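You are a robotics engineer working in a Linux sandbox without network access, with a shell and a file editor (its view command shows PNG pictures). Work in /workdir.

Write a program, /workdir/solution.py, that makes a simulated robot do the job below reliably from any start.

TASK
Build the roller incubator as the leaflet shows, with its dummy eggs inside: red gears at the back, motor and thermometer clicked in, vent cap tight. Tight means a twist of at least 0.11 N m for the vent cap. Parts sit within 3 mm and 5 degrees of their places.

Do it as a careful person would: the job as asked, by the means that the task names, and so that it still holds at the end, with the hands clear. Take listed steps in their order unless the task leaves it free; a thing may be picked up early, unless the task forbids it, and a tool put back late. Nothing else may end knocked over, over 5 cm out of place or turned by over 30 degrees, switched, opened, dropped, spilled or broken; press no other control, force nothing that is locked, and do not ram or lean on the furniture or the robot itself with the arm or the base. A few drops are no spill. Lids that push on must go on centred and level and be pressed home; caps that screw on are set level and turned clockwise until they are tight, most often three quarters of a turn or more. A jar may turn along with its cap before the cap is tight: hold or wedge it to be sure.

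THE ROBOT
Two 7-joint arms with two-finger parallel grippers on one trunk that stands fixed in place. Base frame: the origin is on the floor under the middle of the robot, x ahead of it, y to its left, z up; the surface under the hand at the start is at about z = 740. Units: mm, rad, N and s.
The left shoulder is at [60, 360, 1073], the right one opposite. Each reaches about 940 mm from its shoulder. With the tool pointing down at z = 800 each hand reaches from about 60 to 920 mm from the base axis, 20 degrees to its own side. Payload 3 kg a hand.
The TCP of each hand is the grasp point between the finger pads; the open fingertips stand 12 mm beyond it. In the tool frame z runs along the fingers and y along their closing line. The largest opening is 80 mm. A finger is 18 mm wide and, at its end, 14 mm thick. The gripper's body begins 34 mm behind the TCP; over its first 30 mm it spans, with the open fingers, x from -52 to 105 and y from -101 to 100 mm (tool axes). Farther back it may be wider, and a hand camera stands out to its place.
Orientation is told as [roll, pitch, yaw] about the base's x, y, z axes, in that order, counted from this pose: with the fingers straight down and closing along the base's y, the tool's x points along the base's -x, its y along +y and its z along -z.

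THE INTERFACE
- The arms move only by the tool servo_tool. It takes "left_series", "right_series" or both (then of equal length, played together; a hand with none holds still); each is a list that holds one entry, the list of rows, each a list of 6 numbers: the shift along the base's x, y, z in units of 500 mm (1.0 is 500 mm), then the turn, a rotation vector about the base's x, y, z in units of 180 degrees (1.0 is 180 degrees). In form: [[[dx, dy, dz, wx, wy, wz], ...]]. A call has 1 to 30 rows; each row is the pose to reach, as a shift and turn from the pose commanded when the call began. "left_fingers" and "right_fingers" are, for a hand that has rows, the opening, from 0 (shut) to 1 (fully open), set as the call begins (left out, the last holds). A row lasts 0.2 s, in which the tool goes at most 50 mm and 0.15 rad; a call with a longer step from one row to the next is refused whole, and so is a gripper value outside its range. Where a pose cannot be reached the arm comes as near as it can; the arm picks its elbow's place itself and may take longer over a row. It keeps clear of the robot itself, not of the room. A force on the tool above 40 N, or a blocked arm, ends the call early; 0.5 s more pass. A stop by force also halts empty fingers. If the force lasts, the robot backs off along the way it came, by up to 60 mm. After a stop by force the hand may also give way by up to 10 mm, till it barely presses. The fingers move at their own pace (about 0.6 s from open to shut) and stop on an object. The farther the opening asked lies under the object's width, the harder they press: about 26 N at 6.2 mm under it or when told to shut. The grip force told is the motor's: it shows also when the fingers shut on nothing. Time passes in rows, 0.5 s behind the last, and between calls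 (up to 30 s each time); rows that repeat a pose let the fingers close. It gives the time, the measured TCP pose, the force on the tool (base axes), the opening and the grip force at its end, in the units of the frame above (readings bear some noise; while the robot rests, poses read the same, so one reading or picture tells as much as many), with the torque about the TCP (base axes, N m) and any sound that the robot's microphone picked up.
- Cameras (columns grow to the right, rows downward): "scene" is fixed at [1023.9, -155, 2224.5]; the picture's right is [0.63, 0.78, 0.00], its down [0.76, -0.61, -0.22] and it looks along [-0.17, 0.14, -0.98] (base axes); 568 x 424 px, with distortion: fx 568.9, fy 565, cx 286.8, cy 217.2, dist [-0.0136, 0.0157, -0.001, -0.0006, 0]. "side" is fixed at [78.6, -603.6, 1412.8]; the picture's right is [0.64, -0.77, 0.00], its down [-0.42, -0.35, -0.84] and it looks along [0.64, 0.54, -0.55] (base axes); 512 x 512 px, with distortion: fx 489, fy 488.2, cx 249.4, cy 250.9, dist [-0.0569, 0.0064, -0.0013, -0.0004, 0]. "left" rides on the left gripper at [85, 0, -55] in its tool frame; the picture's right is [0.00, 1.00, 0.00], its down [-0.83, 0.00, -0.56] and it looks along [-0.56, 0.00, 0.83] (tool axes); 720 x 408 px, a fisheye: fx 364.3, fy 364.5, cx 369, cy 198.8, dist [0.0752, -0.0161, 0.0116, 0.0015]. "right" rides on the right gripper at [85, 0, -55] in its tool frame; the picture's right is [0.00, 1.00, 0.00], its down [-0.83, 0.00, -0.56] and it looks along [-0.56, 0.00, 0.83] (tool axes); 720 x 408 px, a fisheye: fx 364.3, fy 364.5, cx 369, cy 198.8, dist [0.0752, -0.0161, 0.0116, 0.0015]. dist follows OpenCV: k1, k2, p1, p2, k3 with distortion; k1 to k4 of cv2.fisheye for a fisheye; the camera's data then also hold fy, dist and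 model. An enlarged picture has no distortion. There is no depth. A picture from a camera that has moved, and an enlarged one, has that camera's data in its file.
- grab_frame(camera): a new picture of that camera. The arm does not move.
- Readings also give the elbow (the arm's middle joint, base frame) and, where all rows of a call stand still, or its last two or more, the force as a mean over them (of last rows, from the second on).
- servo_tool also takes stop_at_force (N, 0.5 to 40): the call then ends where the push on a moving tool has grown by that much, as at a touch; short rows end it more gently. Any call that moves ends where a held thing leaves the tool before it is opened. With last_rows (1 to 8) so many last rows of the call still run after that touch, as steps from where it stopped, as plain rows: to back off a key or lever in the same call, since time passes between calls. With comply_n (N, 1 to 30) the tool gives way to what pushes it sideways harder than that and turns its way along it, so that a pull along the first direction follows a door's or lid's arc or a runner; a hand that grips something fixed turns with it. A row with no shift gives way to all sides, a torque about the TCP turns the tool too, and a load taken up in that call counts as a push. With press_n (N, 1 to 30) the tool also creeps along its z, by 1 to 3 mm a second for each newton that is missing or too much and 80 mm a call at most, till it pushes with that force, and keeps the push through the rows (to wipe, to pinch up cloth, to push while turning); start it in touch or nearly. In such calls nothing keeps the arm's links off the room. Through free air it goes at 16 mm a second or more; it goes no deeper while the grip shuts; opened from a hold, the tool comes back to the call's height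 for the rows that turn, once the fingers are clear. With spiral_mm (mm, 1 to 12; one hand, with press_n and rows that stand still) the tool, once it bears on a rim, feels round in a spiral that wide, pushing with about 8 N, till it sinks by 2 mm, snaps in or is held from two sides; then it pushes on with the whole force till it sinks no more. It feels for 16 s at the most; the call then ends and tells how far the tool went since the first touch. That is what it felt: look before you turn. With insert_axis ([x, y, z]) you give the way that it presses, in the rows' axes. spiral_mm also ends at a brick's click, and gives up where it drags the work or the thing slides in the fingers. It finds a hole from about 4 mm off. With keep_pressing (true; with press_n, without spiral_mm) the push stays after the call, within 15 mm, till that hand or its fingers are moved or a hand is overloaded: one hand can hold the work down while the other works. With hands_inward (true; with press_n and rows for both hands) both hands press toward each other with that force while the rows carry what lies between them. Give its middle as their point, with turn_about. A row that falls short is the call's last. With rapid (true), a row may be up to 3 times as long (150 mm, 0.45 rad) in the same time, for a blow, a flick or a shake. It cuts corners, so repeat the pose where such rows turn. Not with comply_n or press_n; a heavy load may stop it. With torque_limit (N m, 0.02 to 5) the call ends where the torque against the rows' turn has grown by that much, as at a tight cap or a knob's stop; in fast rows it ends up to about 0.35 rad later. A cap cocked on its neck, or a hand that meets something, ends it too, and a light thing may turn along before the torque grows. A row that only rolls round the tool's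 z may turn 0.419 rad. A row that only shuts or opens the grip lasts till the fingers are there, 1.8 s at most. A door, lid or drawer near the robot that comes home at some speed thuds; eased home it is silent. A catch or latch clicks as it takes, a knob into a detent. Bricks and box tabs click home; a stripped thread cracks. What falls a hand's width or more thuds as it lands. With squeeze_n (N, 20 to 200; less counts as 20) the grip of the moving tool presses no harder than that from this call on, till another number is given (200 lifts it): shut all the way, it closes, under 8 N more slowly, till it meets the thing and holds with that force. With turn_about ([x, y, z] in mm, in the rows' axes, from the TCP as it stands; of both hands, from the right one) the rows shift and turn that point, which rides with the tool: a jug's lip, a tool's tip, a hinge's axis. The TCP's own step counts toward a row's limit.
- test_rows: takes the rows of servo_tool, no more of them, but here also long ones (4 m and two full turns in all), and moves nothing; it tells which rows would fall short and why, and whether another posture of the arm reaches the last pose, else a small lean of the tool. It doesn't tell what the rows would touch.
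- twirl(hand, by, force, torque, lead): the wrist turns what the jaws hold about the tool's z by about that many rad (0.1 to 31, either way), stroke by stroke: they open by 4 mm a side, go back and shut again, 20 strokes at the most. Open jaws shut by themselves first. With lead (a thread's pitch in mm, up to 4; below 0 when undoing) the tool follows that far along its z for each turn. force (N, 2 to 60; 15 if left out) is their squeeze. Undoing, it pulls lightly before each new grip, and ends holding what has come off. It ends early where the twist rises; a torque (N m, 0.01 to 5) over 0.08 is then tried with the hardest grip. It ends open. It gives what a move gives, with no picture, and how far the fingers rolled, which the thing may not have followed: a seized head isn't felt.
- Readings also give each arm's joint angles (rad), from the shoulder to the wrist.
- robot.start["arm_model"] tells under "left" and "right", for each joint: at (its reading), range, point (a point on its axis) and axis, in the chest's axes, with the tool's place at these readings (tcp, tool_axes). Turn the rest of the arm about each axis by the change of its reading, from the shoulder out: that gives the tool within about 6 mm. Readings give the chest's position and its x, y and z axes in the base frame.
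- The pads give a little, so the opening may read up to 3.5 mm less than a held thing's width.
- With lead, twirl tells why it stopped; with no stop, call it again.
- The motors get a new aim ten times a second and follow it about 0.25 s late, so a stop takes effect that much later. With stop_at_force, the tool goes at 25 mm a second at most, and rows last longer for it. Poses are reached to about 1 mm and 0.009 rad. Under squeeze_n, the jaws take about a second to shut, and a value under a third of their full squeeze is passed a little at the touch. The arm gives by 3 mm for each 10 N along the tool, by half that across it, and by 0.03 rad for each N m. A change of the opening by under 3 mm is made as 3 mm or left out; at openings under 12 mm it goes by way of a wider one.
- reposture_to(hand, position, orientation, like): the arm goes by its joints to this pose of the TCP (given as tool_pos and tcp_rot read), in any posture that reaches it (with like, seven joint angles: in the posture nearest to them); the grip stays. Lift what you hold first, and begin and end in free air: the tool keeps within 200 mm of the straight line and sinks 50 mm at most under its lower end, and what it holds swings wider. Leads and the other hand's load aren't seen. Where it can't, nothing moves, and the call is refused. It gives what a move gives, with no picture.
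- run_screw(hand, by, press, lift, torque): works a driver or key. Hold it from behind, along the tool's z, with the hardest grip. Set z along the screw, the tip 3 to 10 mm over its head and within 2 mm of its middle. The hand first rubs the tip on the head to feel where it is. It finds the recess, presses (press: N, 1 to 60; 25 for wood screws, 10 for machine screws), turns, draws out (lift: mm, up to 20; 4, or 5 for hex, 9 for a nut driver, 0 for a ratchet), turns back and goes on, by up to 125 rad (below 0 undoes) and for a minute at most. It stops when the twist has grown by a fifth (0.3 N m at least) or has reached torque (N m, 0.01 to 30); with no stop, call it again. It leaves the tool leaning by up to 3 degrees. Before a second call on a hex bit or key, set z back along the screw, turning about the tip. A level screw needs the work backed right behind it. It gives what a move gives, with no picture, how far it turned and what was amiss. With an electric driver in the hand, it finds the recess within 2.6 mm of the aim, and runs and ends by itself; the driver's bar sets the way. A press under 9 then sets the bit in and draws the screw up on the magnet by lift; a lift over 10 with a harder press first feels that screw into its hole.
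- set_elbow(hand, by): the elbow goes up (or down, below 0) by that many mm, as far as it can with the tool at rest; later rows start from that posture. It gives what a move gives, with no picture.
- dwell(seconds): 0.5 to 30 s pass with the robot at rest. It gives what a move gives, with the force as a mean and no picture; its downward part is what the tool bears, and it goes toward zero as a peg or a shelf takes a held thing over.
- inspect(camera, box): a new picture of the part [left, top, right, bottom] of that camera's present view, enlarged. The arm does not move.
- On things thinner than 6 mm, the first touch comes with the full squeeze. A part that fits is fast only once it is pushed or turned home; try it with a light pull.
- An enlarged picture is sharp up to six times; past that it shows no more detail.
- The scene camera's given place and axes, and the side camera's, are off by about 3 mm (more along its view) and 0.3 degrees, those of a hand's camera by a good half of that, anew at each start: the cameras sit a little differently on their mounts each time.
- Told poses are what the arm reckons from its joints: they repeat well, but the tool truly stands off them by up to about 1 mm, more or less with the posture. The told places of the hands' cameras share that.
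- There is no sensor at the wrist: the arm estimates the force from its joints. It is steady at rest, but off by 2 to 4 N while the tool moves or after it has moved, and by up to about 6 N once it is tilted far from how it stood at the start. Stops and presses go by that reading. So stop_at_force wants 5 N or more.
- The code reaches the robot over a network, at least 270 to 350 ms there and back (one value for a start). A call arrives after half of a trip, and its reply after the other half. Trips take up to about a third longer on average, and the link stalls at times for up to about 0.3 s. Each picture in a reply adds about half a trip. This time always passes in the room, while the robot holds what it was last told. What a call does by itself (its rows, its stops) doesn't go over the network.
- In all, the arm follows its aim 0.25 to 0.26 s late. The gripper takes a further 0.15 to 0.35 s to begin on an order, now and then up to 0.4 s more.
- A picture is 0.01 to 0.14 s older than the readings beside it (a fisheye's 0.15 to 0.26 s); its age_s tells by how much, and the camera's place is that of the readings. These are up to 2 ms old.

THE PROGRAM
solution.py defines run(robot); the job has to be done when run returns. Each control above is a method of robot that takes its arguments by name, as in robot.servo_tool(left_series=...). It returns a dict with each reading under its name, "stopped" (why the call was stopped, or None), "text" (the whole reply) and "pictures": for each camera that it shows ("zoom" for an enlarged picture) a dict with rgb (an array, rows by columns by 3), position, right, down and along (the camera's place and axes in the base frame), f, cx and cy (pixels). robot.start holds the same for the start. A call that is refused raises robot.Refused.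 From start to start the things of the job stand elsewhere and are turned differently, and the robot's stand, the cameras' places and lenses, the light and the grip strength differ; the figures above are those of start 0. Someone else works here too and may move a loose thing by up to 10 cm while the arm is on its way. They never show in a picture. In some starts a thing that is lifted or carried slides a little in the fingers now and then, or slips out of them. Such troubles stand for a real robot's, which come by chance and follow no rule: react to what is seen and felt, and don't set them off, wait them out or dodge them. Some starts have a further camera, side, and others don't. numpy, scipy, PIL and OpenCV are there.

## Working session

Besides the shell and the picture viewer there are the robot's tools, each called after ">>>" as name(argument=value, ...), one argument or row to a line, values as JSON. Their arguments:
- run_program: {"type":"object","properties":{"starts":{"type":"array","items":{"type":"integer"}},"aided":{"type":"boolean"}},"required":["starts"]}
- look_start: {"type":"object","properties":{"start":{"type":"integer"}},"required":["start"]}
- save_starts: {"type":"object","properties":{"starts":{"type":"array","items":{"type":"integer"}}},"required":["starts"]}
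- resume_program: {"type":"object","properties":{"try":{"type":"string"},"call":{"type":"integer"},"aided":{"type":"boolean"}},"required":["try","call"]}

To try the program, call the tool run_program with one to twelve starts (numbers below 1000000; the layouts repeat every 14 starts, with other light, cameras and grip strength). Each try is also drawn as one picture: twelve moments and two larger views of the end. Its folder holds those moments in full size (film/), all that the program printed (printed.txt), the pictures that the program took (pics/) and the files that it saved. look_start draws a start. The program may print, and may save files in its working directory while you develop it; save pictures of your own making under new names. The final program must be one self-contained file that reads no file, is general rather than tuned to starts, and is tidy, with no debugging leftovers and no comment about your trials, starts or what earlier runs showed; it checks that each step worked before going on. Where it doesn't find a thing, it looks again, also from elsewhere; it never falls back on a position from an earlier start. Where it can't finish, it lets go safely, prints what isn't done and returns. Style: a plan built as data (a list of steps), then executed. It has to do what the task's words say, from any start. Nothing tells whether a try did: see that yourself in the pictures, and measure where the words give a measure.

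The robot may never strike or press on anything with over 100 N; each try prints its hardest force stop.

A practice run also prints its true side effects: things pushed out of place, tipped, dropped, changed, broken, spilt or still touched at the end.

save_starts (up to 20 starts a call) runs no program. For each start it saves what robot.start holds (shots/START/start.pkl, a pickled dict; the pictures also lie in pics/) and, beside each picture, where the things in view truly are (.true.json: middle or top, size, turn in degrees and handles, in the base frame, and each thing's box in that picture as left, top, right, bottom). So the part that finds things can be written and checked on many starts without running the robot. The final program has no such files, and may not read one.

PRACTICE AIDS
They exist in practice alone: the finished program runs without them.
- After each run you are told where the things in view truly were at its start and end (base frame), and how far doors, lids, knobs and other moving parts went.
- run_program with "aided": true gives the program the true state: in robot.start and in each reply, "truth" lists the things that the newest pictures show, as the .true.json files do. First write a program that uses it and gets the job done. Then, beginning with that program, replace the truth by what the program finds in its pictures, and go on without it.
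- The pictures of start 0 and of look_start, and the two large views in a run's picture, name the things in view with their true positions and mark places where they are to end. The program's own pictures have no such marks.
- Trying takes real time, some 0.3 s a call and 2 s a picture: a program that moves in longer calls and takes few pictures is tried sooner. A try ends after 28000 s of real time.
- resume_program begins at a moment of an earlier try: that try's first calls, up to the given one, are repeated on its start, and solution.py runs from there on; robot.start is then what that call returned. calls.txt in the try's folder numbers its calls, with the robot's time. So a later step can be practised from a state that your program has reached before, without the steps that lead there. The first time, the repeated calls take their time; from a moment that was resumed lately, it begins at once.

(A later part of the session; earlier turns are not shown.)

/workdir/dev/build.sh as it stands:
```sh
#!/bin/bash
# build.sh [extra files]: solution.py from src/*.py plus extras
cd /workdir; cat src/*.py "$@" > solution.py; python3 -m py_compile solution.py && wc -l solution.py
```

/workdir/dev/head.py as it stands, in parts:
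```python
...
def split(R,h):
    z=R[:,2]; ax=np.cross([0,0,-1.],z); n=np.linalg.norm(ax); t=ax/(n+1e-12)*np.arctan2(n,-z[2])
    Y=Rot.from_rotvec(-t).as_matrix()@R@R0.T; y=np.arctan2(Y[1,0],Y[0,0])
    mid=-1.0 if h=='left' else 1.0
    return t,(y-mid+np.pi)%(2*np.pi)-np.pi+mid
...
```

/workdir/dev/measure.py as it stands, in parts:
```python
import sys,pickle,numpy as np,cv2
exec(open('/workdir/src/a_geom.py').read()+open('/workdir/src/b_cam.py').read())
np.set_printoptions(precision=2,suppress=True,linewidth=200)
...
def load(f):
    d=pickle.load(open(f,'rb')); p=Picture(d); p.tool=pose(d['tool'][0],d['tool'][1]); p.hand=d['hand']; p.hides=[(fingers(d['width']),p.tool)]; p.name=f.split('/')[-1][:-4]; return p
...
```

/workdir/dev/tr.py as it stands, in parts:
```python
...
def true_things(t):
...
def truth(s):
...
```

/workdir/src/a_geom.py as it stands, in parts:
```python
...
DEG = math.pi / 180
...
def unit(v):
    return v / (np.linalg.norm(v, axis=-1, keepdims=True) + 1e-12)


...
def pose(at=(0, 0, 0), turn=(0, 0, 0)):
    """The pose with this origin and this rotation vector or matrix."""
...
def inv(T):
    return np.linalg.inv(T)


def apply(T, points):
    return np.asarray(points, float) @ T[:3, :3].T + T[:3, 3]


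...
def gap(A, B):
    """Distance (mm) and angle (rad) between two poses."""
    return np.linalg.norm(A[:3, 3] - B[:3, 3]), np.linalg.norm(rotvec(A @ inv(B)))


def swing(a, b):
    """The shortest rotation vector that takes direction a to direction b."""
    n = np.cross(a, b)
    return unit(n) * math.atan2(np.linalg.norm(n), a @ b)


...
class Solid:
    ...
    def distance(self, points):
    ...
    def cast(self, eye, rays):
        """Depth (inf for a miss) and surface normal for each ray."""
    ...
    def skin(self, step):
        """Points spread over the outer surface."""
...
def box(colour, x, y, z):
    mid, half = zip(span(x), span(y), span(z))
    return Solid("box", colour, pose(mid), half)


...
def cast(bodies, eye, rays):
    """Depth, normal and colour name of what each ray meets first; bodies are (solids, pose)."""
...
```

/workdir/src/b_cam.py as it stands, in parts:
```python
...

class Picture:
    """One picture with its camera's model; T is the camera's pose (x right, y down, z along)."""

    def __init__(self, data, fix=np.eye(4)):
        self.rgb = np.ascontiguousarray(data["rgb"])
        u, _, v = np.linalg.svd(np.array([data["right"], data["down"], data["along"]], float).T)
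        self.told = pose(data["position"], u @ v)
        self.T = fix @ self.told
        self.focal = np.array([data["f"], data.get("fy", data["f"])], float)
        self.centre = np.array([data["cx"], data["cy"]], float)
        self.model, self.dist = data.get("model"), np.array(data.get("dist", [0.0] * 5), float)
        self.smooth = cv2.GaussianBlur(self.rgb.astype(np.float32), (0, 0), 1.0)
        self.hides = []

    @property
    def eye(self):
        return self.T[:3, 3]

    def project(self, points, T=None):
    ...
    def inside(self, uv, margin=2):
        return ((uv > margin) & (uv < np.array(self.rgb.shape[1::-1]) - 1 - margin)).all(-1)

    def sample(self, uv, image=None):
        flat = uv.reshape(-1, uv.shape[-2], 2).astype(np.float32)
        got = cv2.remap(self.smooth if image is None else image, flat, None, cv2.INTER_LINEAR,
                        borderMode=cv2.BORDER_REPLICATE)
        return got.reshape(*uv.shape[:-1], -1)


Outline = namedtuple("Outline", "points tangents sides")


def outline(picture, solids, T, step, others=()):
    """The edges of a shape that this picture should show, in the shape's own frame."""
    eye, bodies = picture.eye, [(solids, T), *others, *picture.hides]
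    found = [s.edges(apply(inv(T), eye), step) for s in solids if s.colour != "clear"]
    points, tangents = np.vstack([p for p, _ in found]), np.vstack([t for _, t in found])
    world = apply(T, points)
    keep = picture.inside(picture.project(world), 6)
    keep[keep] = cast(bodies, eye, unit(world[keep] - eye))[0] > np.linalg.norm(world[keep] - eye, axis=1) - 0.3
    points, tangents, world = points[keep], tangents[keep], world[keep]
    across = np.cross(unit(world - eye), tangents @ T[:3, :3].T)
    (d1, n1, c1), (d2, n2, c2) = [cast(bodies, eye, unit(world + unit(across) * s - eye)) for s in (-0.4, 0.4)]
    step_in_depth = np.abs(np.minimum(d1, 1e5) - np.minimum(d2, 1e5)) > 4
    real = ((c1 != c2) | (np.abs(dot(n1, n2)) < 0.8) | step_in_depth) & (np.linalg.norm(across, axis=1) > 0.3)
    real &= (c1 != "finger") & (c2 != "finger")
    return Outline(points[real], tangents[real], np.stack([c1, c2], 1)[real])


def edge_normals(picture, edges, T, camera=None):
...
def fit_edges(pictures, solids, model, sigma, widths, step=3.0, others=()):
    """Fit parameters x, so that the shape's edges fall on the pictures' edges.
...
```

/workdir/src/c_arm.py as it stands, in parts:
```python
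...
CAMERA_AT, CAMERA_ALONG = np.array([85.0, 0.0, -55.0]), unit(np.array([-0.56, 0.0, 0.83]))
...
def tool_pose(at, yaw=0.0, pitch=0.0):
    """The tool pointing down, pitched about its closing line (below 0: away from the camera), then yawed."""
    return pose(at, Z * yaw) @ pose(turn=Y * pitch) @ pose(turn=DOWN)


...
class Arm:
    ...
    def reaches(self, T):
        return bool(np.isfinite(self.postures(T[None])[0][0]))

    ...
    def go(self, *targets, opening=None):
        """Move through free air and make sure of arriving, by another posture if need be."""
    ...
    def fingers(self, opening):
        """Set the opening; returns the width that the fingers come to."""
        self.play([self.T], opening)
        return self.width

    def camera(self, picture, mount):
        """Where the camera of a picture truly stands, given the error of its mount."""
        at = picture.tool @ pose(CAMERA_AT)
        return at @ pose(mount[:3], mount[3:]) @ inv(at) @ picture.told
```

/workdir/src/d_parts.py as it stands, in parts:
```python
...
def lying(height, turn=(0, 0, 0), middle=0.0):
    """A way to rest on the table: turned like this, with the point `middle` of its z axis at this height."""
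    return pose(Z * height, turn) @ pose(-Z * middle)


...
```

```bash
cd /workdir; python3 - <<'E'
s=open('src/b_cam.py').read()
s=s.replace('''class Picture:
    """One picture with its camera's model; T is the camera's pose (x right, y down, z along)."""

    def __init__(self, data, fix=np.eye(4)):
        self.rgb = np.ascontiguousarray(data["rgb"])
        u, _, v = np.linalg.svd(np.array([data["right"], data["down"], data["along"]], float).T)
        self.told = pose(data["position"], u @ v)
        self.T = fix @ self.told
''','''# Colours against the table top: log(red / green) and log(blue / green) with their spreads, and the
# range of log(brightness).
COLOURS = {
    "table": (0.0, 0.15, 0.0, 0.11, -1.4, 0.3), "clear": (0.17, 0.1, 0.0, 0.08, -0.4, 0.45),
    "white": (0.3, 0.11, -0.05, 0.18, 0.1, 9), "grey": (0.26, 0.1, 0.035, 0.07, -0.9, 0.1),
    "black": (0.24, 0.14, 0.0, 0.14, -9, -0.15), "steel": (0.3, 0.1, 0.0, 0.1, -0.4, 9),
    "egg": (0.14, 0.11, -0.04, 0.07, 0.2, 9), "blue": (-0.15, 0.22, 0.28, 0.13, -9, 9),
    "green": (-0.25, 0.25, -0.34, 0.15, -9, 9), "red": (1.0, 0.35, -0.08, 0.2, -9, 9),
    "yellow": (0.45, 0.25, -0.8, 0.4, -9, 9), "brass": (0.6, 0.35, -0.9, 0.6, -9, 9)}


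class Picture:
    """One picture with its camera's model; T is the camera's pose (x right, y down, z along)."""

    def __init__(self, data, hides=()):
        self.rgb = np.ascontiguousarray(data["rgb"])
        u, _, v = np.linalg.svd(np.array([data["right"], data["down"], data["along"]], float).T)
        self.T = self.told = pose(data["position"], u @ v)
''')
s=s.replace('''        self.hides = []

''','''        self.hides, self.maps = list(hides), {}
        log = np.log(cv2.GaussianBlur(self.rgb.astype(np.float32), (0, 0), 0.6) + 8)
        tint = np.stack([log[..., 0] - log[..., 1], log[..., 2] - log[..., 1], log[..., 1]], -1)
        teal = (tint[..., 0] < -0.17) & (np.abs(tint[..., 1]) < 0.14) & (tint[..., 2] > 4.1)
        self.tint = tint - (np.median(tint[teal], 0) if teal.mean() > 0.04 else np.float32([-0.31, 0.0, 4.9]))

''')
s=s.replace('''        return got.reshape(*uv.shape[:-1], -1)
''','''        return got.reshape(*uv.shape[:-1], -1)

    def likeness(self, colour, uv):
        """How much these pixels look like the colour, from 0 to 1."""
        if colour not in self.maps:
            red, red_spread, blue, blue_spread, dark, bright = COLOURS[colour]
            a, b, light = self.tint.transpose(2, 0, 1)
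            off = ((a - red) / red_spread) ** 2 + ((b - blue) / blue_spread) ** 2
            off += (np.maximum(np.maximum(dark - light, light - bright), 0) / 0.12) ** 2
            self.maps[colour] = 1 / (1 + (off / 2) ** 2)
        return self.sample(uv, self.maps[colour])[..., 0]

    def shows(self, uv):
        """Which of these pixels lie in the picture and clear of the fingers."""
        if "shown" not in self.maps:
            shown = np.ones(self.rgb.shape[:2], np.uint8)
            for solids, T in self.hides:
                for solid in solids:
                    corners = np.clip(self.project(apply(T, solid.skin(12))), -2000, 2000)
                    cv2.fillConvexPoly(shown, cv2.convexHull(corners.astype(np.int32)), 0)
            self.maps["shown"] = shown
        return self.inside(uv) & (self.sample(uv, self.maps["shown"])[..., 0] > 0)
''')
open('src/b_cam.py','w').write(s)
E
cat > src/e_see.py <<'E'


# ---------------------------------------------------------------- finding things in pictures

ON_TABLE = (8, 8, 0.3, 1e-4, 1e-4, 0.15)
Sighting = namedtuple("Sighting", "score T")


def finger_shadow(width):
    """What a hand hides from its own camera."""
    solids = [box("finger", 40, 200, (-60, -33))]
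    for s in (-1, 1):
        solids += [box("finger", 21, (s * (width / 2 - 0.5), s * (width / 2 + 16)), (-8, 13.5)),
                   box("finger", 23, (s * (width / 2 + 5), s * (width / 2 + 22)), (-16, -6)),
                   box("finger", 24, (s * (width / 2 + 10), s * (width / 2 + 29)), (-36, -14))]
    return solids


def bounds(solids, T):
    points = apply(T, np.vstack([s.skin(40) for s in solids]))
    return points.min(0), points.max(0)


def grid(low, high, cell, z=0.0):
    x, y = np.meshgrid(np.arange(low[0], high[0], cell), np.arange(low[1], high[1], cell), indexing="ij")
    return np.stack([x, y, np.full(x.shape, float(z))], -1)


def top_view(solids, T, points):
    """Height (-inf beside it) and colour of a shape, seen from above at these points."""
    rays = (points * [1, 1, 0] - Z * 1e5).reshape(-1, 3) - T[:3, 3] * [1, 1, 0]
    depth, _, colour = cast([(solids, T)], T[:3, 3] * [1, 1, 0] + Z * 1e5, unit(rays))
    return (1e5 + depth * unit(rays)[:, 2]).reshape(points.shape[:-1]), colour.reshape(points.shape[:-1])


def template(kind, rest):
    """Sample points of a resting shape as (colour, weight, points); the last entry is the ring round it."""
    low, high = bounds(kind.solids, rest)
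    points = grid(low - 9, high + 9, 1.0)
    points[..., 2], colours = top_view(kind.solids, rest, points)

    def some(mask, count):
        found = points[mask]
        return found[np.random.default_rng(0).permutation(len(found))[:count]]

    samples = []
    for colour in np.unique(colours[colours != ""]):
        patch = (colours == colour).astype(np.uint8)
        core = cv2.erode(patch, np.ones((3, 3), np.uint8))
        rim = core > cv2.erode(patch, np.ones((15, 15), np.uint8))
        if rim.sum() > 10:
            samples.append((colour, math.sqrt(min(patch.sum(), 600)), some(rim, 12 if patch.sum() < 600 else 36), patch.sum()))
    outside = cv2.distanceTransform((colours == "").astype(np.uint8), cv2.DIST_L2, 3)
    main, _, inner, _ = max(samples, key=lambda sample: sample[3])
    points[..., 2] = np.median(inner[:, 2])
    return [sample[:3] for sample in samples] + [("not " + main, 25.0, some((outside > 3) & (outside < 7), 36))]


def candidates(picture, kind, rest, low, high, count):
    """Rough poses at which the colours of a picture suit a shape that rests like this."""
    samples = template(kind, rest)
    radius = max(np.hypot(*points[:, :2].T).max() for _, _, points in samples)
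    cell = 2.0 if radius < 100 else 3.0
    pad = int(radius / cell) + 2
    floor = grid(np.subtract(low[:2], pad * cell), np.add(high[:2], pad * cell), cell, TABLE)
    nx, ny = floor.shape[0] - 2 * pad, floor.shape[1] - 2 * pad
    pixels, layers = {}, {}

    def layer(colour, z):
        z = 6 * round(z / 6)
        if z not in pixels:
            pixels[z] = picture.project(floor + Z * z)
        if (colour, z) not in layers:
            like = picture.likeness(colour.split()[-1], pixels[z])
            if colour.startswith("not"):
                like = 1 - like if z <= 0 else np.maximum(1 - like, layer(colour, 0))
            layers[colour, z] = np.where(picture.shows(pixels[z]), like, np.float32(0.3))
        return layers[colour, z]

    upright = abs(rest[2, 2]) > 0.99
    sweep = 2 * math.pi / len(kind.turns) if upright else 2 * math.pi
    steps = 1 if upright and kind.turns is ANY_TURN else round(sweep / np.clip(5 / radius, 4 * DEG, 10 * DEG))
    found = []
    for yaw in np.arange(steps) * sweep / steps:
        score = 0
        for colour, weight, points in samples:
            cells = np.round(apply(pose(turn=Z * yaw), points) / cell).astype(int) + pad
            mean = sum(layer(colour, z)[i:i + nx, j:j + ny] for (i, j, _), z in zip(cells, points[:, 2])) / len(points)
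            score = score + np.log(mean + 0.1) * weight / sum(sample[1] for sample in samples)
        for i, j in np.argwhere((score > math.log(0.45)) & (score == cv2.dilate(score, np.ones((11, 11), np.uint8)))):
            found.append(Sighting(math.exp(score[i, j]), pose(floor[i + pad, j + pad], Z * yaw) @ rest))
    return distinct(kind, found, count)


def difference(kind, A, B):
    """Distance and angle between two poses of a shape, its symmetries aside."""
    middle = kind.solids[0].frame[:3, 3]
    far = np.linalg.norm(apply(A, middle) - apply(B, middle))
    axis = kind.solids[0].frame[:3, 2] if kind.solids[0].kind == "tube" else X if kind is EGG else None
    if axis is None:
        return far, min(gap(A @ turn, B)[1] for turn in kind.turns)
    return far, min(np.linalg.norm(swing((A @ turn)[:3, :3] @ axis, B[:3, :3] @ axis)) for turn in kind.turns[:2])


def distinct(kind, sightings, count):
    kept = []
    for sighting in sorted(sightings, key=lambda s: -s.score)[:600]:
        if len(kept) < count and all(np.any(np.greater(difference(kind, sighting.T, s.T), (12, 0.6))) for s in kept):
            kept.append(sighting)
    return kept


def refine(pictures, kind, T, spread=ON_TABLE, others=(), frame=None, coarse=3.0):
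    """The pose near T that suits the pictures' edges best; it may vary by `spread` in the axes of `frame`."""
    frame = pose(apply(T, kind.solids[0].frame[:3, 3])) if frame is None else frame

    def moved(x):
        return frame @ pose(x[:3], x[3:]) @ inv(frame) @ T

    widths = np.geomspace(coarse, 0.35, 3 + int(coarse))
    size = kind.solids[0].half.max()
    x, share = fit_edges(pictures, kind.solids, lambda x, p: (moved(x), p.T), spread, widths, 1.5 + size / 40, others)
    return Sighting(share, moved(x))


def agreement(pictures, kind, T, others=()):
    """How well the pictures show the colours of a shape at T, from 0 to 1."""
    points = apply(T, np.vstack([s.skin(2 + s.half.max() / 8) for s in kind.solids]))
    seen, fits = 0.0, {}
    for picture in pictures:
        rays, uv = unit(points - picture.eye), picture.project(points)
        depth, normal, colours = cast([(kind.solids, T)], picture.eye, rays)
        facing = depth > np.linalg.norm(points - picture.eye, axis=1) - 1
        shown = facing & picture.shows(uv) & (cast(others, picture.eye, rays)[0] > depth - 1)
        seen = max(seen, shown.sum() / max(facing.sum(), 1))
        for colour in np.unique(colours[shown & (colours != "")]):
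            mine = shown & (colours == colour)
            like = picture.likeness(colour, uv[mine])
            if colour in ("steel", "black", "clear"):
                mirrored = picture.likeness("table", uv[mine]) * (np.abs(normal[mine, 2]) < 0.7)
                like = np.maximum(like, mirrored * (picture.sample(uv[mine], picture.tint)[:, 2] < -0.5 if colour == "black" else 1))
            fits.setdefault(colour, []).extend(like)
    if not fits:
        return 0.0
    weights = [math.sqrt(min(len(like), 80)) for like in fits.values()]
    return min(1, seen / 0.4) * math.exp(np.average([math.log(np.mean(like) * 0.9 + 0.1) for like in fits.values()], weights=weights))


def sightings(pictures, kind, low, high, others=(), rests=None, count=4):
    """Where a shape may be within a region, the likeliest first."""
    rough = [s for picture in pictures for rest in rests or kind.rests
             for s in candidates(picture, kind, rest, low, high, 3 * count)]
    middle = kind.solids[0].frame[:3, 3]
    rough = [s for s in rough if all(solid.distance(apply(inv(T) @ s.T, middle)) > 3
                                     for solids, T in others for solid in solids if solid.colour != "clear")]
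    found = []
    for _, T in distinct(kind, rough, 2 * count):
        share, T = refine(pictures, kind, T, others=others)
        found.append(Sighting(math.sqrt(share * agreement(pictures, kind, T, others)), T))
    return distinct(kind, found, count)
E
cat > /tmp/t1.py <<'E'
exec(open('/workdir/dev/tr.py').read())
def pics(s):
    d=pickle.load(open(f'shots/{s}/start.pkl','rb')); out=[]
    for h in('left','right'):
        a=Arm(None,d,h); out.append(Picture(d['pictures'][h],[(finger_shadow(80),a.T)]))
    return out
if __name__=='__main__':
  for s in map(int,sys.argv[1:]):
    P=pics(s); th=true_things(truth(s)); known=[]
    for kind,n in[(BASE,1),(COVER,1),(PAN,1),(POT,1),(CAP,1),(BAR,2),(ROLLER,4),(EGG,3),(RACK,1),(CRADLE,1),(MOTOR,1),(STAND,1),(THERMOMETER,1)]:
        t=time.time()
        rests=[lying(24)] if kind is ROLLER else [lying(25.5)] if kind is EGG else None
        S=sightings(P,kind,(540,-620),(1080,660),known,rests,n+2)
        txt=''
        for i,x in enumerate(S):
            e=[difference(kind,x.T,T) for k,T in th if k is kind]; e=min(e) if e else(-1,0)
            txt+=f' | {x.score:.2f} ({x.T[0,3]:.0f},{x.T[1,3]:.0f}) e{e[0]:.1f},{e[1]/DEG:.0f}'+(' ##' if i==n-1 else '')
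        known+=[(kind.solids,x.T) for x in S[:n]]
        print(s,f'{kind.name[-8:]:9s}{time.time()-t:.1f}s',txt)
E
python3 /tmp/t1.py 0 18
```

```text
0 base     3.5s  | 0.71 (762,45) e-1.0,0 ## | 0.47 (758,-2) e-1.0,0 | 0.40 (766,-25) e-1.0,0
0 or cover 1.4s  | 0.76 (855,352) e4.0,0 ## | 0.36 (782,-146) e503.1,40 | 0.32 (759,-96) e457.9,99
0 ater pan 1.2s  | 0.78 (608,381) e3.8,1 ## | 0.50 (610,413) e33.1,1 | 0.40 (637,406) e36.2,88
0 wick pot 1.2s  | 0.75 (612,-355) e2.4,0 ## | 0.41 (618,338) e701.9,90 | 0.40 (601,-333) e10.5,90
0 vent cap 0.4s  | 0.80 (653,238) e2.0,0 ## | 0.46 (780,-286) e538.9,0 | 0.45 (895,-200) e499.7,0
0 eper bar 1.4s  | 0.52 (617,39) e1.5,1 | 0.50 (620,-164) e1.5,0 ## | 0.46 (623,2) e38.7,1 | 0.44 (625,-126) e39.6,0
0 g roller 2.7s  | 0.70 (829,-251) e2.6,180 | 0.70 (834,-292) e1.9,1 | 0.69 (821,-158) e7.2,0 | 0.69 (829,-206) e1.3,0 ## | 0.55 (827,-182) e17.7,32 | 0.51 (826,-226) e18.0,173
0 ummy egg 0.9s  | 0.27 (679,207) e412.8,57 | 0.24 (695,216) e421.6,35 | 0.23 (688,214) e419.8,25 ## | 0.22 (693,196) e402.4,0 | 0.00 (934,308) e568.1,3
0 ler rack 1.9s  | 0.73 (828,-229) e-1.0,0 ## | 0.56 (825,-195) e-1.0,0 | 0.37 (911,154) e-1.0,0
0 g cradle 1.5s  | 0.61 (694,-266) e-1.0,0 ## | 0.52 (693,-239) e-1.0,0 | 0.48 (1074,-80) e-1.0,0
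0 ng motor 2.8s  | 0.58 (872,-408) e15.3,116 ## | 0.55 (879,-409) e9.0,90 | 0.50 (760,-144) e289.7,179
0 er stand 0.6s  | 0.80 (682,358) e2.8,0 ## | 0.43 (645,-595) e953.4,0 | 0.21 (876,-15) e419.2,0
0 rmometer 1.4s  | 0.54 (666,-178) e-1.0,0 ## | 0.44 (697,-161) e-1.0,0 | 0.44 (892,-407) e-1.0,0
18 base     3.4s  | 0.71 (764,42) e-1.0,0 ## | 0.47 (752,31) e-1.0,0 | 0.46 (764,-4) e-1.0,0
18 or cover 1.4s  | 0.42 (775,-119) e492.6,154 ## | 0.40 (766,-107) e481.5,172 | 0.37 (763,-162) e537.0,29
18 ater pan 1.1s  | 0.81 (647,493) e4.5,0 ## | 0.53 (669,523) e34.8,1 | 0.42 (636,504) e11.9,24
18 wick pot 1.2s  | 0.76 (582,-206) e3.5,0 ## | 0.37 (579,-189) e2.6,90 | 0.34 (563,-229) e12.3,90
18 vent cap 0.3s  | 0.79 (631,217) e3.2,0 ## | 0.48 (915,-201) e509.3,0 | 0.46 (922,-289) e587.0,0
18 eper bar 1.2s  | 0.54 (654,77) e3.7,0 | 0.54 (653,116) e36.1,0 ## | 0.52 (655,36) e43.7,0 | 0.49 (652,145) e65.4,0
18 g roller 2.2s  | 0.73 (843,-254) e1.8,180 | 0.72 (849,-295) e3.6,0 | 0.60 (846,-225) e18.5,16 | 0.60 (842,-201) e7.4,9 ## | 0.40 (838,-161) e4.9,5 | 0.00 (830,-162) e12.5,32
18 ummy egg 1.0s  | 0.77 (663,-195) e7.2,32 | 0.70 (660,-198) e3.4,86 | 0.70 (677,-256) e2.9,24 ## | 0.65 (696,-312) e5.1,51 | 0.62 (656,-197) e5.5,31
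18 ler rack 1.7s  | 0.66 (848,-231) e-1.0,0 ## | 0.51 (729,-223) e-1.0,0 | 0.47 (1045,138) e-1.0,0
18 g cradle 1.3s  | 0.66 (677,-259) e-1.0,0 ## | 0.58 (673,-242) e-1.0,0 | 0.53 (1031,139) e-1.0,0
18 ng motor 2.5s  | 0.58 (768,-438) e8.6,91 ## | 0.00 (785,-174) e289.9,170 | 0.00 (800,-146) e300.2,94
18 er stand 0.6s  | 0.84 (685,318) e-1.0,0 ## | 0.50 (1026,204) e-1.0,0 | 0.20 (899,34) e-1.0,0
18 rmometer 1.4s  | 0.48 (632,-166) e531.5,90 ## | 0.45 (973,-190) e623.7,90 | 0.43 (654,-168) e526.1,90
```

```bash
cd /workdir; cat > dev/t_survey.py <<'E'

import pickle
def run(robot):
    rd=dict(robot.start); arms=[Arm(robot,rd,n) for n in('left','right')]; saved=[]
    def look(a,tag):
        d=robot.grab_frame(camera=a.name)['pictures'][a.name]
        saved.append(dict(d,tool=a.T,hand=a.name,width=a.width,tag=tag))
        return Picture(d,[(finger_shadow(a.width),a.T)])
    def park(a): a.go(tool_pose([480,a.side*400,1100]))
    P=[]
    for a in arms:
        for x,y in((690,400),(660,200)):
            a.go(tool_pose([x,a.side*y,1080],0,10*DEG),opening=80 if y>300 else 0); P.append(look(a,'survey'))
        park(a)
    B=sightings(P[1::2],BASE,(650,-150),(880,300),count=1)[0]; print(B.score,B.T[:3,3])
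    c=apply(B.T,Z*50)
    for a in arms:
        az=math.atan2(*(c-a.shoulder)[1::-1])
        for yaw,dist in((-55,300),(0,220),(55,300)):
            for pitch in(5,-5,-15,-25,-35):
                T=tool_pose((0,0,0),az+yaw*DEG,pitch*DEG); T[:3,3]=c-apply(T,CAMERA_AT+CAMERA_ALONG*dist)
                if a.reaches(T) and T[2,3]>880: break
            print(a.name,yaw,pitch,T[:3,3].round())
            a.go(T,opening=80); look(a,'base')
        park(a)
    pickle.dump(saved,open('survey.pkl','wb'))
E
dev/build.sh dev/t_survey.py
```

```text
788 solution.py
```

>>> run_program(
  starts=[0,1,2,4,5,8,9,11],
  aided=true,
)

```text
start 0: the program ran to its end; ended at 46 s after 24 calls; force stops 0; side effects: none; picture: runs/010_start0/film.png
truly, at the start (base frame, mm): water pan middle [612.0, 380.0, 750.0], turned -91.0 degrees; wick pot middle [613.0, -357.0, 763.0], turned 40.0 degrees; egg roller middle [825.0, -163.0, 764.0], turned -85.0 degrees; egg roller middle [828.0, -207.0, 764.0], turned -85.0 degrees; egg roller middle [832.0, -252.0, 764.0], turned -85.0 degrees; egg roller middle [835.0, -294.0, 764.0], turned -85.0 degrees; keeper bar middle [618.0, 40.0, 746.0], turned -81.0 degrees; keeper bar middle [621.0, -165.0, 746.0], turned -98.0 degrees; dummy egg middle [692.0, -206.0, 765.0], turned -87.0 degrees; dummy egg middle [695.0, -266.0, 765.0], turned -87.0 degrees; dummy egg middle [699.0, -326.0, 765.0], turned -87.0 degrees; incubator cover middle [859.0, 351.0, 797.0], turned -86.0 degrees; turning motor middle [884.0, -411.0, 757.0], turned -173.0 degrees; vent cap middle [654.0, 238.0, 747.0], turned -164.0 degrees; stem thermometer middle [711.0, 378.0, 762.0], turned 144.0 degrees; thermometer stand middle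 [685.0, 358.0, 756.0], turned -99.0 degrees
truly, at the end (base frame, mm): water pan middle [612.0, 380.0, 750.0], turned -91.0 degrees; wick pot middle [613.0, -357.0, 763.0], turned 40.0 degrees; egg roller middle [825.0, -163.0, 764.0], turned -85.0 degrees; egg roller middle [828.0, -207.0, 764.0], turned -85.0 degrees; egg roller middle [832.0, -252.0, 764.0], turned -85.0 degrees; egg roller middle [835.0, -294.0, 764.0], turned -85.0 degrees; keeper bar middle [618.0, 40.0, 746.0], turned -81.0 degrees; keeper bar middle [621.0, -165.0, 746.0], turned -98.0 degrees; dummy egg middle [692.0, -206.0, 765.0], turned -87.0 degrees; dummy egg middle [695.0, -266.0, 765.0], turned -87.0 degrees; dummy egg middle [699.0, -326.0, 765.0], turned -87.0 degrees; incubator cover middle [859.0, 351.0, 797.0], turned -86.0 degrees; turning motor middle [884.0, -411.0, 757.0], turned -173.0 degrees; vent cap middle [654.0, 238.0, 747.0], turned -164.0 degrees; stem thermometer middle [711.0, 378.0, 762.0], turned 144.0 degrees; thermometer stand middle [685.0, 358.0, 756.0], turned -99.0 degrees
0.7014851724355561 [762.07734221  44.56997011 737.18637505]
left -55 5 [750. 109. 987.]
left 0 5 [738.  56. 917.]
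left 55 5 [706.  11. 987.]
right -55 5 [703.  72. 987.]
right 0 -5 [720.  20. 911.]
right 55 5 [756. -21. 987.]

start 1: the program ran to its end; ended at 50 s after 24 calls; force stops 0; side effects: none; picture: runs/010_start1/film.png
truly, at the start (base frame, mm): water pan middle [613.0, 425.0, 750.0], turned -90.0 degrees; wick pot middle [695.0, -488.0, 763.0], turned 97.0 degrees; egg roller middle [832.0, -149.0, 764.0], turned -75.0 degrees; egg roller middle [843.0, -191.0, 764.0], turned -75.0 degrees; egg roller middle [855.0, -235.0, 764.0], turned -75.0 degrees; egg roller middle [866.0, -276.0, 764.0], turned -75.0 degrees; keeper bar middle [856.0, 306.0, 746.0], turned 1.0 degrees; keeper bar middle [623.0, -65.0, 746.0], turned -86.0 degrees; dummy egg middle [692.0, -153.0, 765.0], turned -88.0 degrees; dummy egg middle [694.0, -213.0, 765.0], turned -88.0 degrees; dummy egg middle [695.0, -273.0, 765.0], turned -88.0 degrees; incubator cover middle [790.0, 451.0, 797.0], turned -180.0 degrees; turning motor middle [722.0, -378.0, 757.0], turned 163.0 degrees; vent cap middle [910.0, 153.0, 747.0], turned -115.0 degrees; stem thermometer middle [585.0, 203.0, 756.0], turned -151.0 degrees; thermometer stand middle [643.0, 249.0, 756.0], turned -106.0 degrees
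truly, at the end (base frame, mm): water pan middle [613.0, 425.0, 750.0], turned -90.0 degrees; wick pot middle [695.0, -488.0, 763.0], turned 97.0 degrees; egg roller middle [832.0, -149.0, 764.0], turned -75.0 degrees; egg roller middle [843.0, -191.0, 764.0], turned -75.0 degrees; egg roller middle [855.0, -235.0, 764.0], turned -75.0 degrees; egg roller middle [866.0, -276.0, 764.0], turned -75.0 degrees; keeper bar middle [856.0, 306.0, 746.0], turned 1.0 degrees; keeper bar middle [623.0, -65.0, 746.0], turned -86.0 degrees; dummy egg middle [692.0, -153.0, 765.0], turned -88.0 degrees; dummy egg middle [694.0, -213.0, 765.0], turned -88.0 degrees; dummy egg middle [695.0, -273.0, 765.0], turned -88.0 degrees; incubator cover middle [790.0, 451.0, 797.0], turned -180.0 degrees; turning motor middle [722.0, -378.0, 757.0], turned 163.0 degrees; vent cap middle [910.0, 153.0, 747.0], turned -115.0 degrees; stem thermometer middle [585.0, 203.0, 756.0], turned -151.0 degrees; thermometer stand middle [643.0, 249.0, 756.0], turned -106.0 degrees
0.6985643851482988 [764.5918538   44.77714856 738.7814286 ]
left -55 5 [752. 109. 989.]
left 0 5 [740.  56. 919.]
left 55 5 [708.  11. 989.]
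right -55 5 [705.  73. 989.]
right 0 -5 [722.  20. 912.]
right 55 5 [759. -21. 989.]

start 2: the program ran to its end; ended at 49 s after 24 calls; force stops 0; side effects: none; picture: runs/010_start2/film.png
truly, at the start (base frame, mm): water pan middle [661.0, 509.0, 750.0], turned -172.0 degrees; wick pot middle [557.0, -79.0, 763.0], turned 43.0 degrees; egg roller middle [833.0, -155.0, 764.0], turned -77.0 degrees; egg roller middle [843.0, -198.0, 764.0], turned -77.0 degrees; egg roller middle [854.0, -242.0, 764.0], turned -77.0 degrees; egg roller middle [864.0, -284.0, 764.0], turned -77.0 degrees; keeper bar middle [620.0, 149.0, 746.0], turned -102.0 degrees; keeper bar middle [624.0, -34.0, 746.0], turned -98.0 degrees; dummy egg middle [695.0, -129.0, 765.0], turned -85.0 degrees; dummy egg middle [700.0, -189.0, 765.0], turned -85.0 degrees; dummy egg middle [705.0, -249.0, 765.0], turned -85.0 degrees; incubator cover middle [884.0, 418.0, 797.0], turned -20.0 degrees; turning motor middle [919.0, -384.0, 757.0], turned 150.0 degrees; vent cap middle [765.0, 251.0, 747.0], turned 177.0 degrees; stem thermometer middle [564.0, 337.0, 760.0], turned 168.0 degrees; egg cradle middle [700.0, -189.0, 745.0], turned -85.0 degrees
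truly, at the end (base frame, mm): water pan middle [661.0, 509.0, 750.0], turned -172.0 degrees; wick pot middle [557.0, -79.0, 763.0], turned 43.0 degrees; egg roller middle [833.0, -155.0, 764.0], turned -77.0 degrees; egg roller middle [843.0, -198.0, 764.0], turned -77.0 degrees; egg roller middle [854.0, -242.0, 764.0], turned -77.0 degrees; egg roller middle [864.0, -284.0, 764.0], turned -77.0 degrees; keeper bar middle [620.0, 149.0, 746.0], turned -102.0 degrees; keeper bar middle [624.0, -34.0, 746.0], turned -98.0 degrees; dummy egg middle [695.0, -129.0, 765.0], turned -85.0 degrees; dummy egg middle [700.0, -189.0, 765.0], turned -85.0 degrees; dummy egg middle [705.0, -249.0, 765.0], turned -85.0 degrees; incubator cover middle [884.0, 418.0, 797.0], turned -20.0 degrees; turning motor middle [919.0, -384.0, 757.0], turned 150.0 degrees; vent cap middle [765.0, 251.0, 747.0], turned 177.0 degrees; stem thermometer middle [564.0, 337.0, 760.0], turned 168.0 degrees; thermometer stand middle [683.0, 322.0, 756.0], turned -90.0 degrees
0.7150788011230855 [762.27264396  45.45303167 739.58276428]
left -55 5 [750. 110. 990.]
left 0 5 [738.  56. 920.]
left 55 5 [706.  12. 990.]
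right -55 5 [703.  73. 990.]
right 0 -5 [720.  21. 913.]
right 55 5 [757. -20. 990.]

start 4: the program ran to its end; ended at 47 s after 24 calls; force stops 0; side effects: none; picture: runs/010_start4/film.png
truly, at the start (base frame, mm): water pan middle [646.0, 497.0, 750.0], turned 54.0 degrees; wick pot middle [579.0, -205.0, 763.0], turned 64.0 degrees; egg roller middle [843.0, -163.0, 764.0], turned -86.0 degrees; egg roller middle [846.0, -207.0, 764.0], turned -86.0 degrees; egg roller middle [849.0, -252.0, 764.0], turned -86.0 degrees; egg roller middle [852.0, -295.0, 764.0], turned -86.0 degrees; keeper bar middle [652.0, 80.0, 746.0], turned 91.0 degrees; keeper bar middle [602.0, 53.0, 746.0], turned -95.0 degrees; dummy egg middle [659.0, -201.0, 765.0], turned -74.0 degrees; dummy egg middle [676.0, -259.0, 765.0], turned -74.0 degrees; dummy egg middle [692.0, -316.0, 765.0], turned -74.0 degrees; incubator cover middle [827.0, 371.0, 797.0], turned -95.0 degrees; turning motor middle [770.0, -447.0, 757.0], turned -136.0 degrees; vent cap middle [629.0, 220.0, 747.0], turned 161.0 degrees; stem thermometer middle [673.0, 362.0, 760.0], turned -110.0 degrees; egg cradle middle [676.0, -259.0, 745.0], turned -74.0 degrees
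truly, at the end (base frame, mm): water pan middle [646.0, 497.0, 750.0], turned 54.0 degrees; wick pot middle [579.0, -205.0, 763.0], turned 64.0 degrees; egg roller middle [843.0, -163.0, 764.0], turned -86.0 degrees; egg roller middle [846.0, -207.0, 764.0], turned -86.0 degrees; egg roller middle [849.0, -252.0, 764.0], turned -86.0 degrees; egg roller middle [852.0, -295.0, 764.0], turned -86.0 degrees; keeper bar middle [652.0, 80.0, 746.0], turned 91.0 degrees; keeper bar middle [602.0, 53.0, 746.0], turned -95.0 degrees; dummy egg middle [659.0, -201.0, 765.0], turned -74.0 degrees; dummy egg middle [676.0, -259.0, 765.0], turned -74.0 degrees; dummy egg middle [692.0, -316.0, 765.0], turned -74.0 degrees; incubator cover middle [827.0, 371.0, 797.0], turned -95.0 degrees; turning motor middle [770.0, -447.0, 757.0], turned -136.0 degrees; vent cap middle [629.0, 220.0, 747.0], turned 161.0 degrees; stem thermometer middle [673.0, 362.0, 760.0], turned -110.0 degrees; thermometer stand middle [683.0, 322.0, 756.0], turned -90.0 degrees
0.6761049167146729 [762.62636497  45.03357786 741.90184124]
left -55 5 [750. 109. 992.]
left 0 5 [738.  56. 922.]
left 55 5 [706.  11. 992.]
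right -55 5 [703.  73. 992.]
right 0 -5 [720.  21. 915.]
right 55 5 [757. -20. 992.]

start 5: the program ran to its end; ended at 48 s after 24 calls; force stops 0; side effects: none; picture: runs/010_start5/film.png
truly, at the start (base frame, mm): water pan middle [762.0, 543.0, 750.0], turned -99.0 degrees; wick pot middle [664.0, -393.0, 763.0], turned 16.0 degrees; egg roller middle [829.0, -166.0, 764.0], turned -84.0 degrees; egg roller middle [833.0, -210.0, 764.0], turned -84.0 degrees; egg roller middle [838.0, -255.0, 764.0], turned -84.0 degrees; egg roller middle [842.0, -297.0, 764.0], turned -84.0 degrees; keeper bar middle [609.0, 222.0, 746.0], turned 91.0 degrees; keeper bar middle [586.0, 30.0, 746.0], turned 114.0 degrees; dummy egg middle [703.0, -170.0, 765.0], turned -90.0 degrees; dummy egg middle [703.0, -230.0, 765.0], turned -90.0 degrees; dummy egg middle [703.0, -290.0, 765.0], turned -90.0 degrees; incubator cover middle [964.0, 448.0, 797.0], turned 138.0 degrees; turning motor middle [781.0, -450.0, 757.0], turned -5.0 degrees; vent cap middle [676.0, 228.0, 747.0], turned 173.0 degrees; stem thermometer middle [786.0, 270.0, 760.0], turned 33.0 degrees; thermometer stand middle [683.0, 322.0, 756.0], turned -90.0 degrees
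truly, at the end (base frame, mm): water pan middle [762.0, 543.0, 750.0], turned -99.0 degrees; wick pot middle [664.0, -393.0, 763.0], turned 16.0 degrees; egg roller middle [829.0, -166.0, 764.0], turned -84.0 degrees; egg roller middle [833.0, -210.0, 764.0], turned -84.0 degrees; egg roller middle [838.0, -255.0, 764.0], turned -84.0 degrees; egg roller middle [842.0, -297.0, 764.0], turned -84.0 degrees; keeper bar middle [609.0, 222.0, 746.0], turned 91.0 degrees; keeper bar middle [586.0, 30.0, 746.0], turned 114.0 degrees; dummy egg middle [703.0, -170.0, 765.0], turned -90.0 degrees; dummy egg middle [703.0, -230.0, 765.0], turned -90.0 degrees; dummy egg middle [703.0, -290.0, 765.0], turned -90.0 degrees; incubator cover middle [964.0, 448.0, 797.0], turned 138.0 degrees; turning motor middle [781.0, -450.0, 757.0], turned -5.0 degrees; vent cap middle [676.0, 228.0, 747.0], turned 173.0 degrees; stem thermometer middle [786.0, 270.0, 760.0], turned 33.0 degrees; thermometer stand middle [683.0, 322.0, 756.0], turned -90.0 degrees
0.6433480215731973 [762.46798951  43.12613004 737.82711925]
left -55 5 [750. 108. 988.]
left 0 5 [738.  54. 918.]
left 55 5 [706.  10. 988.]
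right -55 5 [703.  71. 988.]
right 0 -5 [720.  19. 911.]
right 55 5 [757. -22. 988.]

start 8: the program ran to its end; ended at 47 s after 24 calls; force stops 0; side effects: none; picture: runs/010_start8/film.png
truly, at the start (base frame, mm): water pan middle [709.0, 533.0, 750.0], turned 180.0 degrees; wick pot middle [733.0, -329.0, 763.0], turned 43.0 degrees; egg roller middle [849.0, -89.0, 764.0], turned -99.0 degrees; egg roller middle [843.0, -133.0, 764.0], turned -99.0 degrees; egg roller middle [836.0, -178.0, 764.0], turned -99.0 degrees; egg roller middle [830.0, -220.0, 764.0], turned -99.0 degrees; keeper bar middle [596.0, 195.0, 746.0], turned -83.0 degrees; keeper bar middle [637.0, 82.0, 746.0], turned 91.0 degrees; dummy egg middle [663.0, -91.0, 765.0], turned -87.0 degrees; dummy egg middle [667.0, -151.0, 765.0], turned -87.0 degrees; dummy egg middle [670.0, -211.0, 765.0], turned -87.0 degrees; incubator cover middle [915.0, 536.0, 797.0], turned -1.0 degrees; turning motor middle [860.0, -358.0, 757.0], turned 132.0 degrees; vent cap middle [740.0, 331.0, 747.0], turned -55.0 degrees; stem thermometer middle [635.0, 373.0, 760.0], turned -40.0 degrees; thermometer stand middle [683.0, 422.0, 756.0], turned -90.0 degrees
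truly, at the end (base frame, mm): water pan middle [709.0, 533.0, 750.0], turned 180.0 degrees; wick pot middle [733.0, -329.0, 763.0], turned 43.0 degrees; egg roller middle [849.0, -89.0, 764.0], turned -99.0 degrees; egg roller middle [843.0, -133.0, 764.0], turned -99.0 degrees; egg roller middle [836.0, -178.0, 764.0], turned -99.0 degrees; egg roller middle [830.0, -220.0, 764.0], turned -99.0 degrees; keeper bar middle [596.0, 195.0, 746.0], turned -83.0 degrees; keeper bar middle [637.0, 82.0, 746.0], turned 91.0 degrees; dummy egg middle [663.0, -91.0, 765.0], turned -87.0 degrees; dummy egg middle [667.0, -151.0, 765.0], turned -87.0 degrees; dummy egg middle [670.0, -211.0, 765.0], turned -87.0 degrees; incubator cover middle [915.0, 536.0, 797.0], turned -1.0 degrees; turning motor middle [860.0, -358.0, 757.0], turned 132.0 degrees; vent cap middle [740.0, 331.0, 747.0], turned -55.0 degrees; stem thermometer middle [635.0, 373.0, 760.0], turned -40.0 degrees; thermometer stand middle [683.0, 422.0, 756.0], turned -90.0 degrees
0.7035517534330414 [764.17784136 142.66453419 739.28857802]
left -55 5 [744. 205. 989.]
left 0 5 [739. 151. 919.]
left 55 5 [712. 102. 989.]
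right -55 -15 [642. 186. 955.]
right 0 -5 [724. 114. 913.]
right 55 -15 [765.  13. 955.]

start 9: the program ran to its end; ended at 49 s after 24 calls; force stops 0; side effects: none; picture: runs/010_start9/film.png
truly, at the start (base frame, mm): water pan middle [666.0, 369.0, 750.0], turned 67.0 degrees; wick pot middle [702.0, -491.0, 763.0], turned 100.0 degrees; egg roller middle [834.0, -228.0, 764.0], turned -74.0 degrees; egg roller middle [846.0, -270.0, 764.0], turned -74.0 degrees; egg roller middle [858.0, -314.0, 764.0], turned -74.0 degrees; egg roller middle [869.0, -355.0, 764.0], turned -74.0 degrees; keeper bar middle [588.0, 60.0, 746.0], turned 79.0 degrees; keeper bar middle [646.0, -229.0, 746.0], turned -88.0 degrees; dummy egg middle [703.0, -220.0, 765.0], turned -90.0 degrees; dummy egg middle [703.0, -280.0, 765.0], turned -90.0 degrees; dummy egg middle [703.0, -340.0, 765.0], turned -90.0 degrees; incubator cover middle [836.0, 384.0, 797.0], turned -91.0 degrees; turning motor middle [854.0, -473.0, 757.0], turned 158.0 degrees; vent cap middle [585.0, 238.0, 747.0], turned 72.0 degrees; stem thermometer middle [736.0, 250.0, 760.0], turned -27.0 degrees; thermometer stand middle [682.0, 253.0, 756.0], turned -88.0 degrees
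truly, at the end (base frame, mm): water pan middle [666.0, 369.0, 750.0], turned 67.0 degrees; wick pot middle [702.0, -491.0, 763.0], turned 100.0 degrees; egg roller middle [834.0, -228.0, 764.0], turned -74.0 degrees; egg roller middle [846.0, -270.0, 764.0], turned -74.0 degrees; egg roller middle [858.0, -314.0, 764.0], turned -74.0 degrees; egg roller middle [869.0, -355.0, 764.0], turned -74.0 degrees; keeper bar middle [588.0, 60.0, 746.0], turned 79.0 degrees; keeper bar middle [646.0, -229.0, 746.0], turned -88.0 degrees; dummy egg middle [703.0, -220.0, 765.0], turned -90.0 degrees; dummy egg middle [703.0, -280.0, 765.0], turned -90.0 degrees; dummy egg middle [703.0, -340.0, 765.0], turned -90.0 degrees; incubator cover middle [836.0, 384.0, 797.0], turned -91.0 degrees; turning motor middle [854.0, -473.0, 757.0], turned 158.0 degrees; vent cap middle [585.0, 238.0, 747.0], turned 72.0 degrees; stem thermometer middle [736.0, 250.0, 760.0], turned -27.0 degrees; thermometer stand middle [682.0, 253.0, 756.0], turned -88.0 degrees
0.6995353635263348 [761.03860205  -5.47607873 742.58972349]
left -55 5 [752.  60. 993.]
left 0 5 [737.   7. 923.]
left 55 5 [703. -36. 993.]
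right -55 5 [703.  25. 993.]
right 0 5 [737. -18. 923.]
right 55 5 [752. -70. 993.]

start 11: the program ran to its end; ended at 48 s after 24 calls; force stops 0; side effects: none; picture: runs/010_start11/film.png
truly, at the start (base frame, mm): water pan middle [649.0, 465.0, 750.0], turned 47.0 degrees; wick pot middle [917.0, -483.0, 763.0], turned -52.0 degrees; egg roller middle [836.0, -222.0, 764.0], turned -89.0 degrees; egg roller middle [837.0, -266.0, 764.0], turned -89.0 degrees; egg roller middle [838.0, -311.0, 764.0], turned -89.0 degrees; egg roller middle [839.0, -354.0, 764.0], turned -89.0 degrees; keeper bar middle [623.0, 32.0, 746.0], turned -107.0 degrees; keeper bar middle [577.0, -212.0, 746.0], turned 86.0 degrees; dummy egg middle [684.0, -219.0, 765.0], turned -105.0 degrees; dummy egg middle [668.0, -277.0, 765.0], turned -105.0 degrees; dummy egg middle [653.0, -335.0, 765.0], turned -105.0 degrees; incubator cover middle [834.0, 301.0, 797.0], turned -92.0 degrees; turning motor middle [807.0, -468.0, 757.0], turned -7.0 degrees; vent cap middle [690.0, 157.0, 747.0], turned 66.0 degrees; stem thermometer middle [579.0, 303.0, 760.0], turned 178.0 degrees; thermometer stand middle [683.0, 272.0, 756.0], turned -90.0 degrees
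truly, at the end (base frame, mm): water pan middle [649.0, 465.0, 750.0], turned 47.0 degrees; wick pot middle [917.0, -483.0, 763.0], turned -52.0 degrees; egg roller middle [836.0, -222.0, 764.0], turned -89.0 degrees; egg roller middle [837.0, -266.0, 764.0], turned -89.0 degrees; egg roller middle [838.0, -311.0, 764.0], turned -89.0 degrees; egg roller middle [839.0, -354.0, 764.0], turned -89.0 degrees; keeper bar middle [623.0, 32.0, 746.0], turned -107.0 degrees; keeper bar middle [577.0, -212.0, 746.0], turned 86.0 degrees; dummy egg middle [684.0, -219.0, 765.0], turned -105.0 degrees; dummy egg middle [668.0, -277.0, 765.0], turned -105.0 degrees; dummy egg middle [653.0, -335.0, 765.0], turned -105.0 degrees; incubator cover middle [834.0, 301.0, 797.0], turned -92.0 degrees; turning motor middle [807.0, -468.0, 757.0], turned -7.0 degrees; vent cap middle [690.0, 157.0, 747.0], turned 66.0 degrees; stem thermometer middle [579.0, 303.0, 760.0], turned 178.0 degrees; egg cradle middle [668.0, -277.0, 745.0], turned -105.0 degrees
0.7215514012919708 [764.66612228  -6.58551719 735.68295735]
left -55 5 [756.  58. 986.]
left 0 5 [741.   6. 916.]
left 55 5 [706. -37. 986.]
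right -55 5 [707.  25. 986.]
right 0 5 [741. -19. 916.]
right 55 5 [755. -71. 986.]
```

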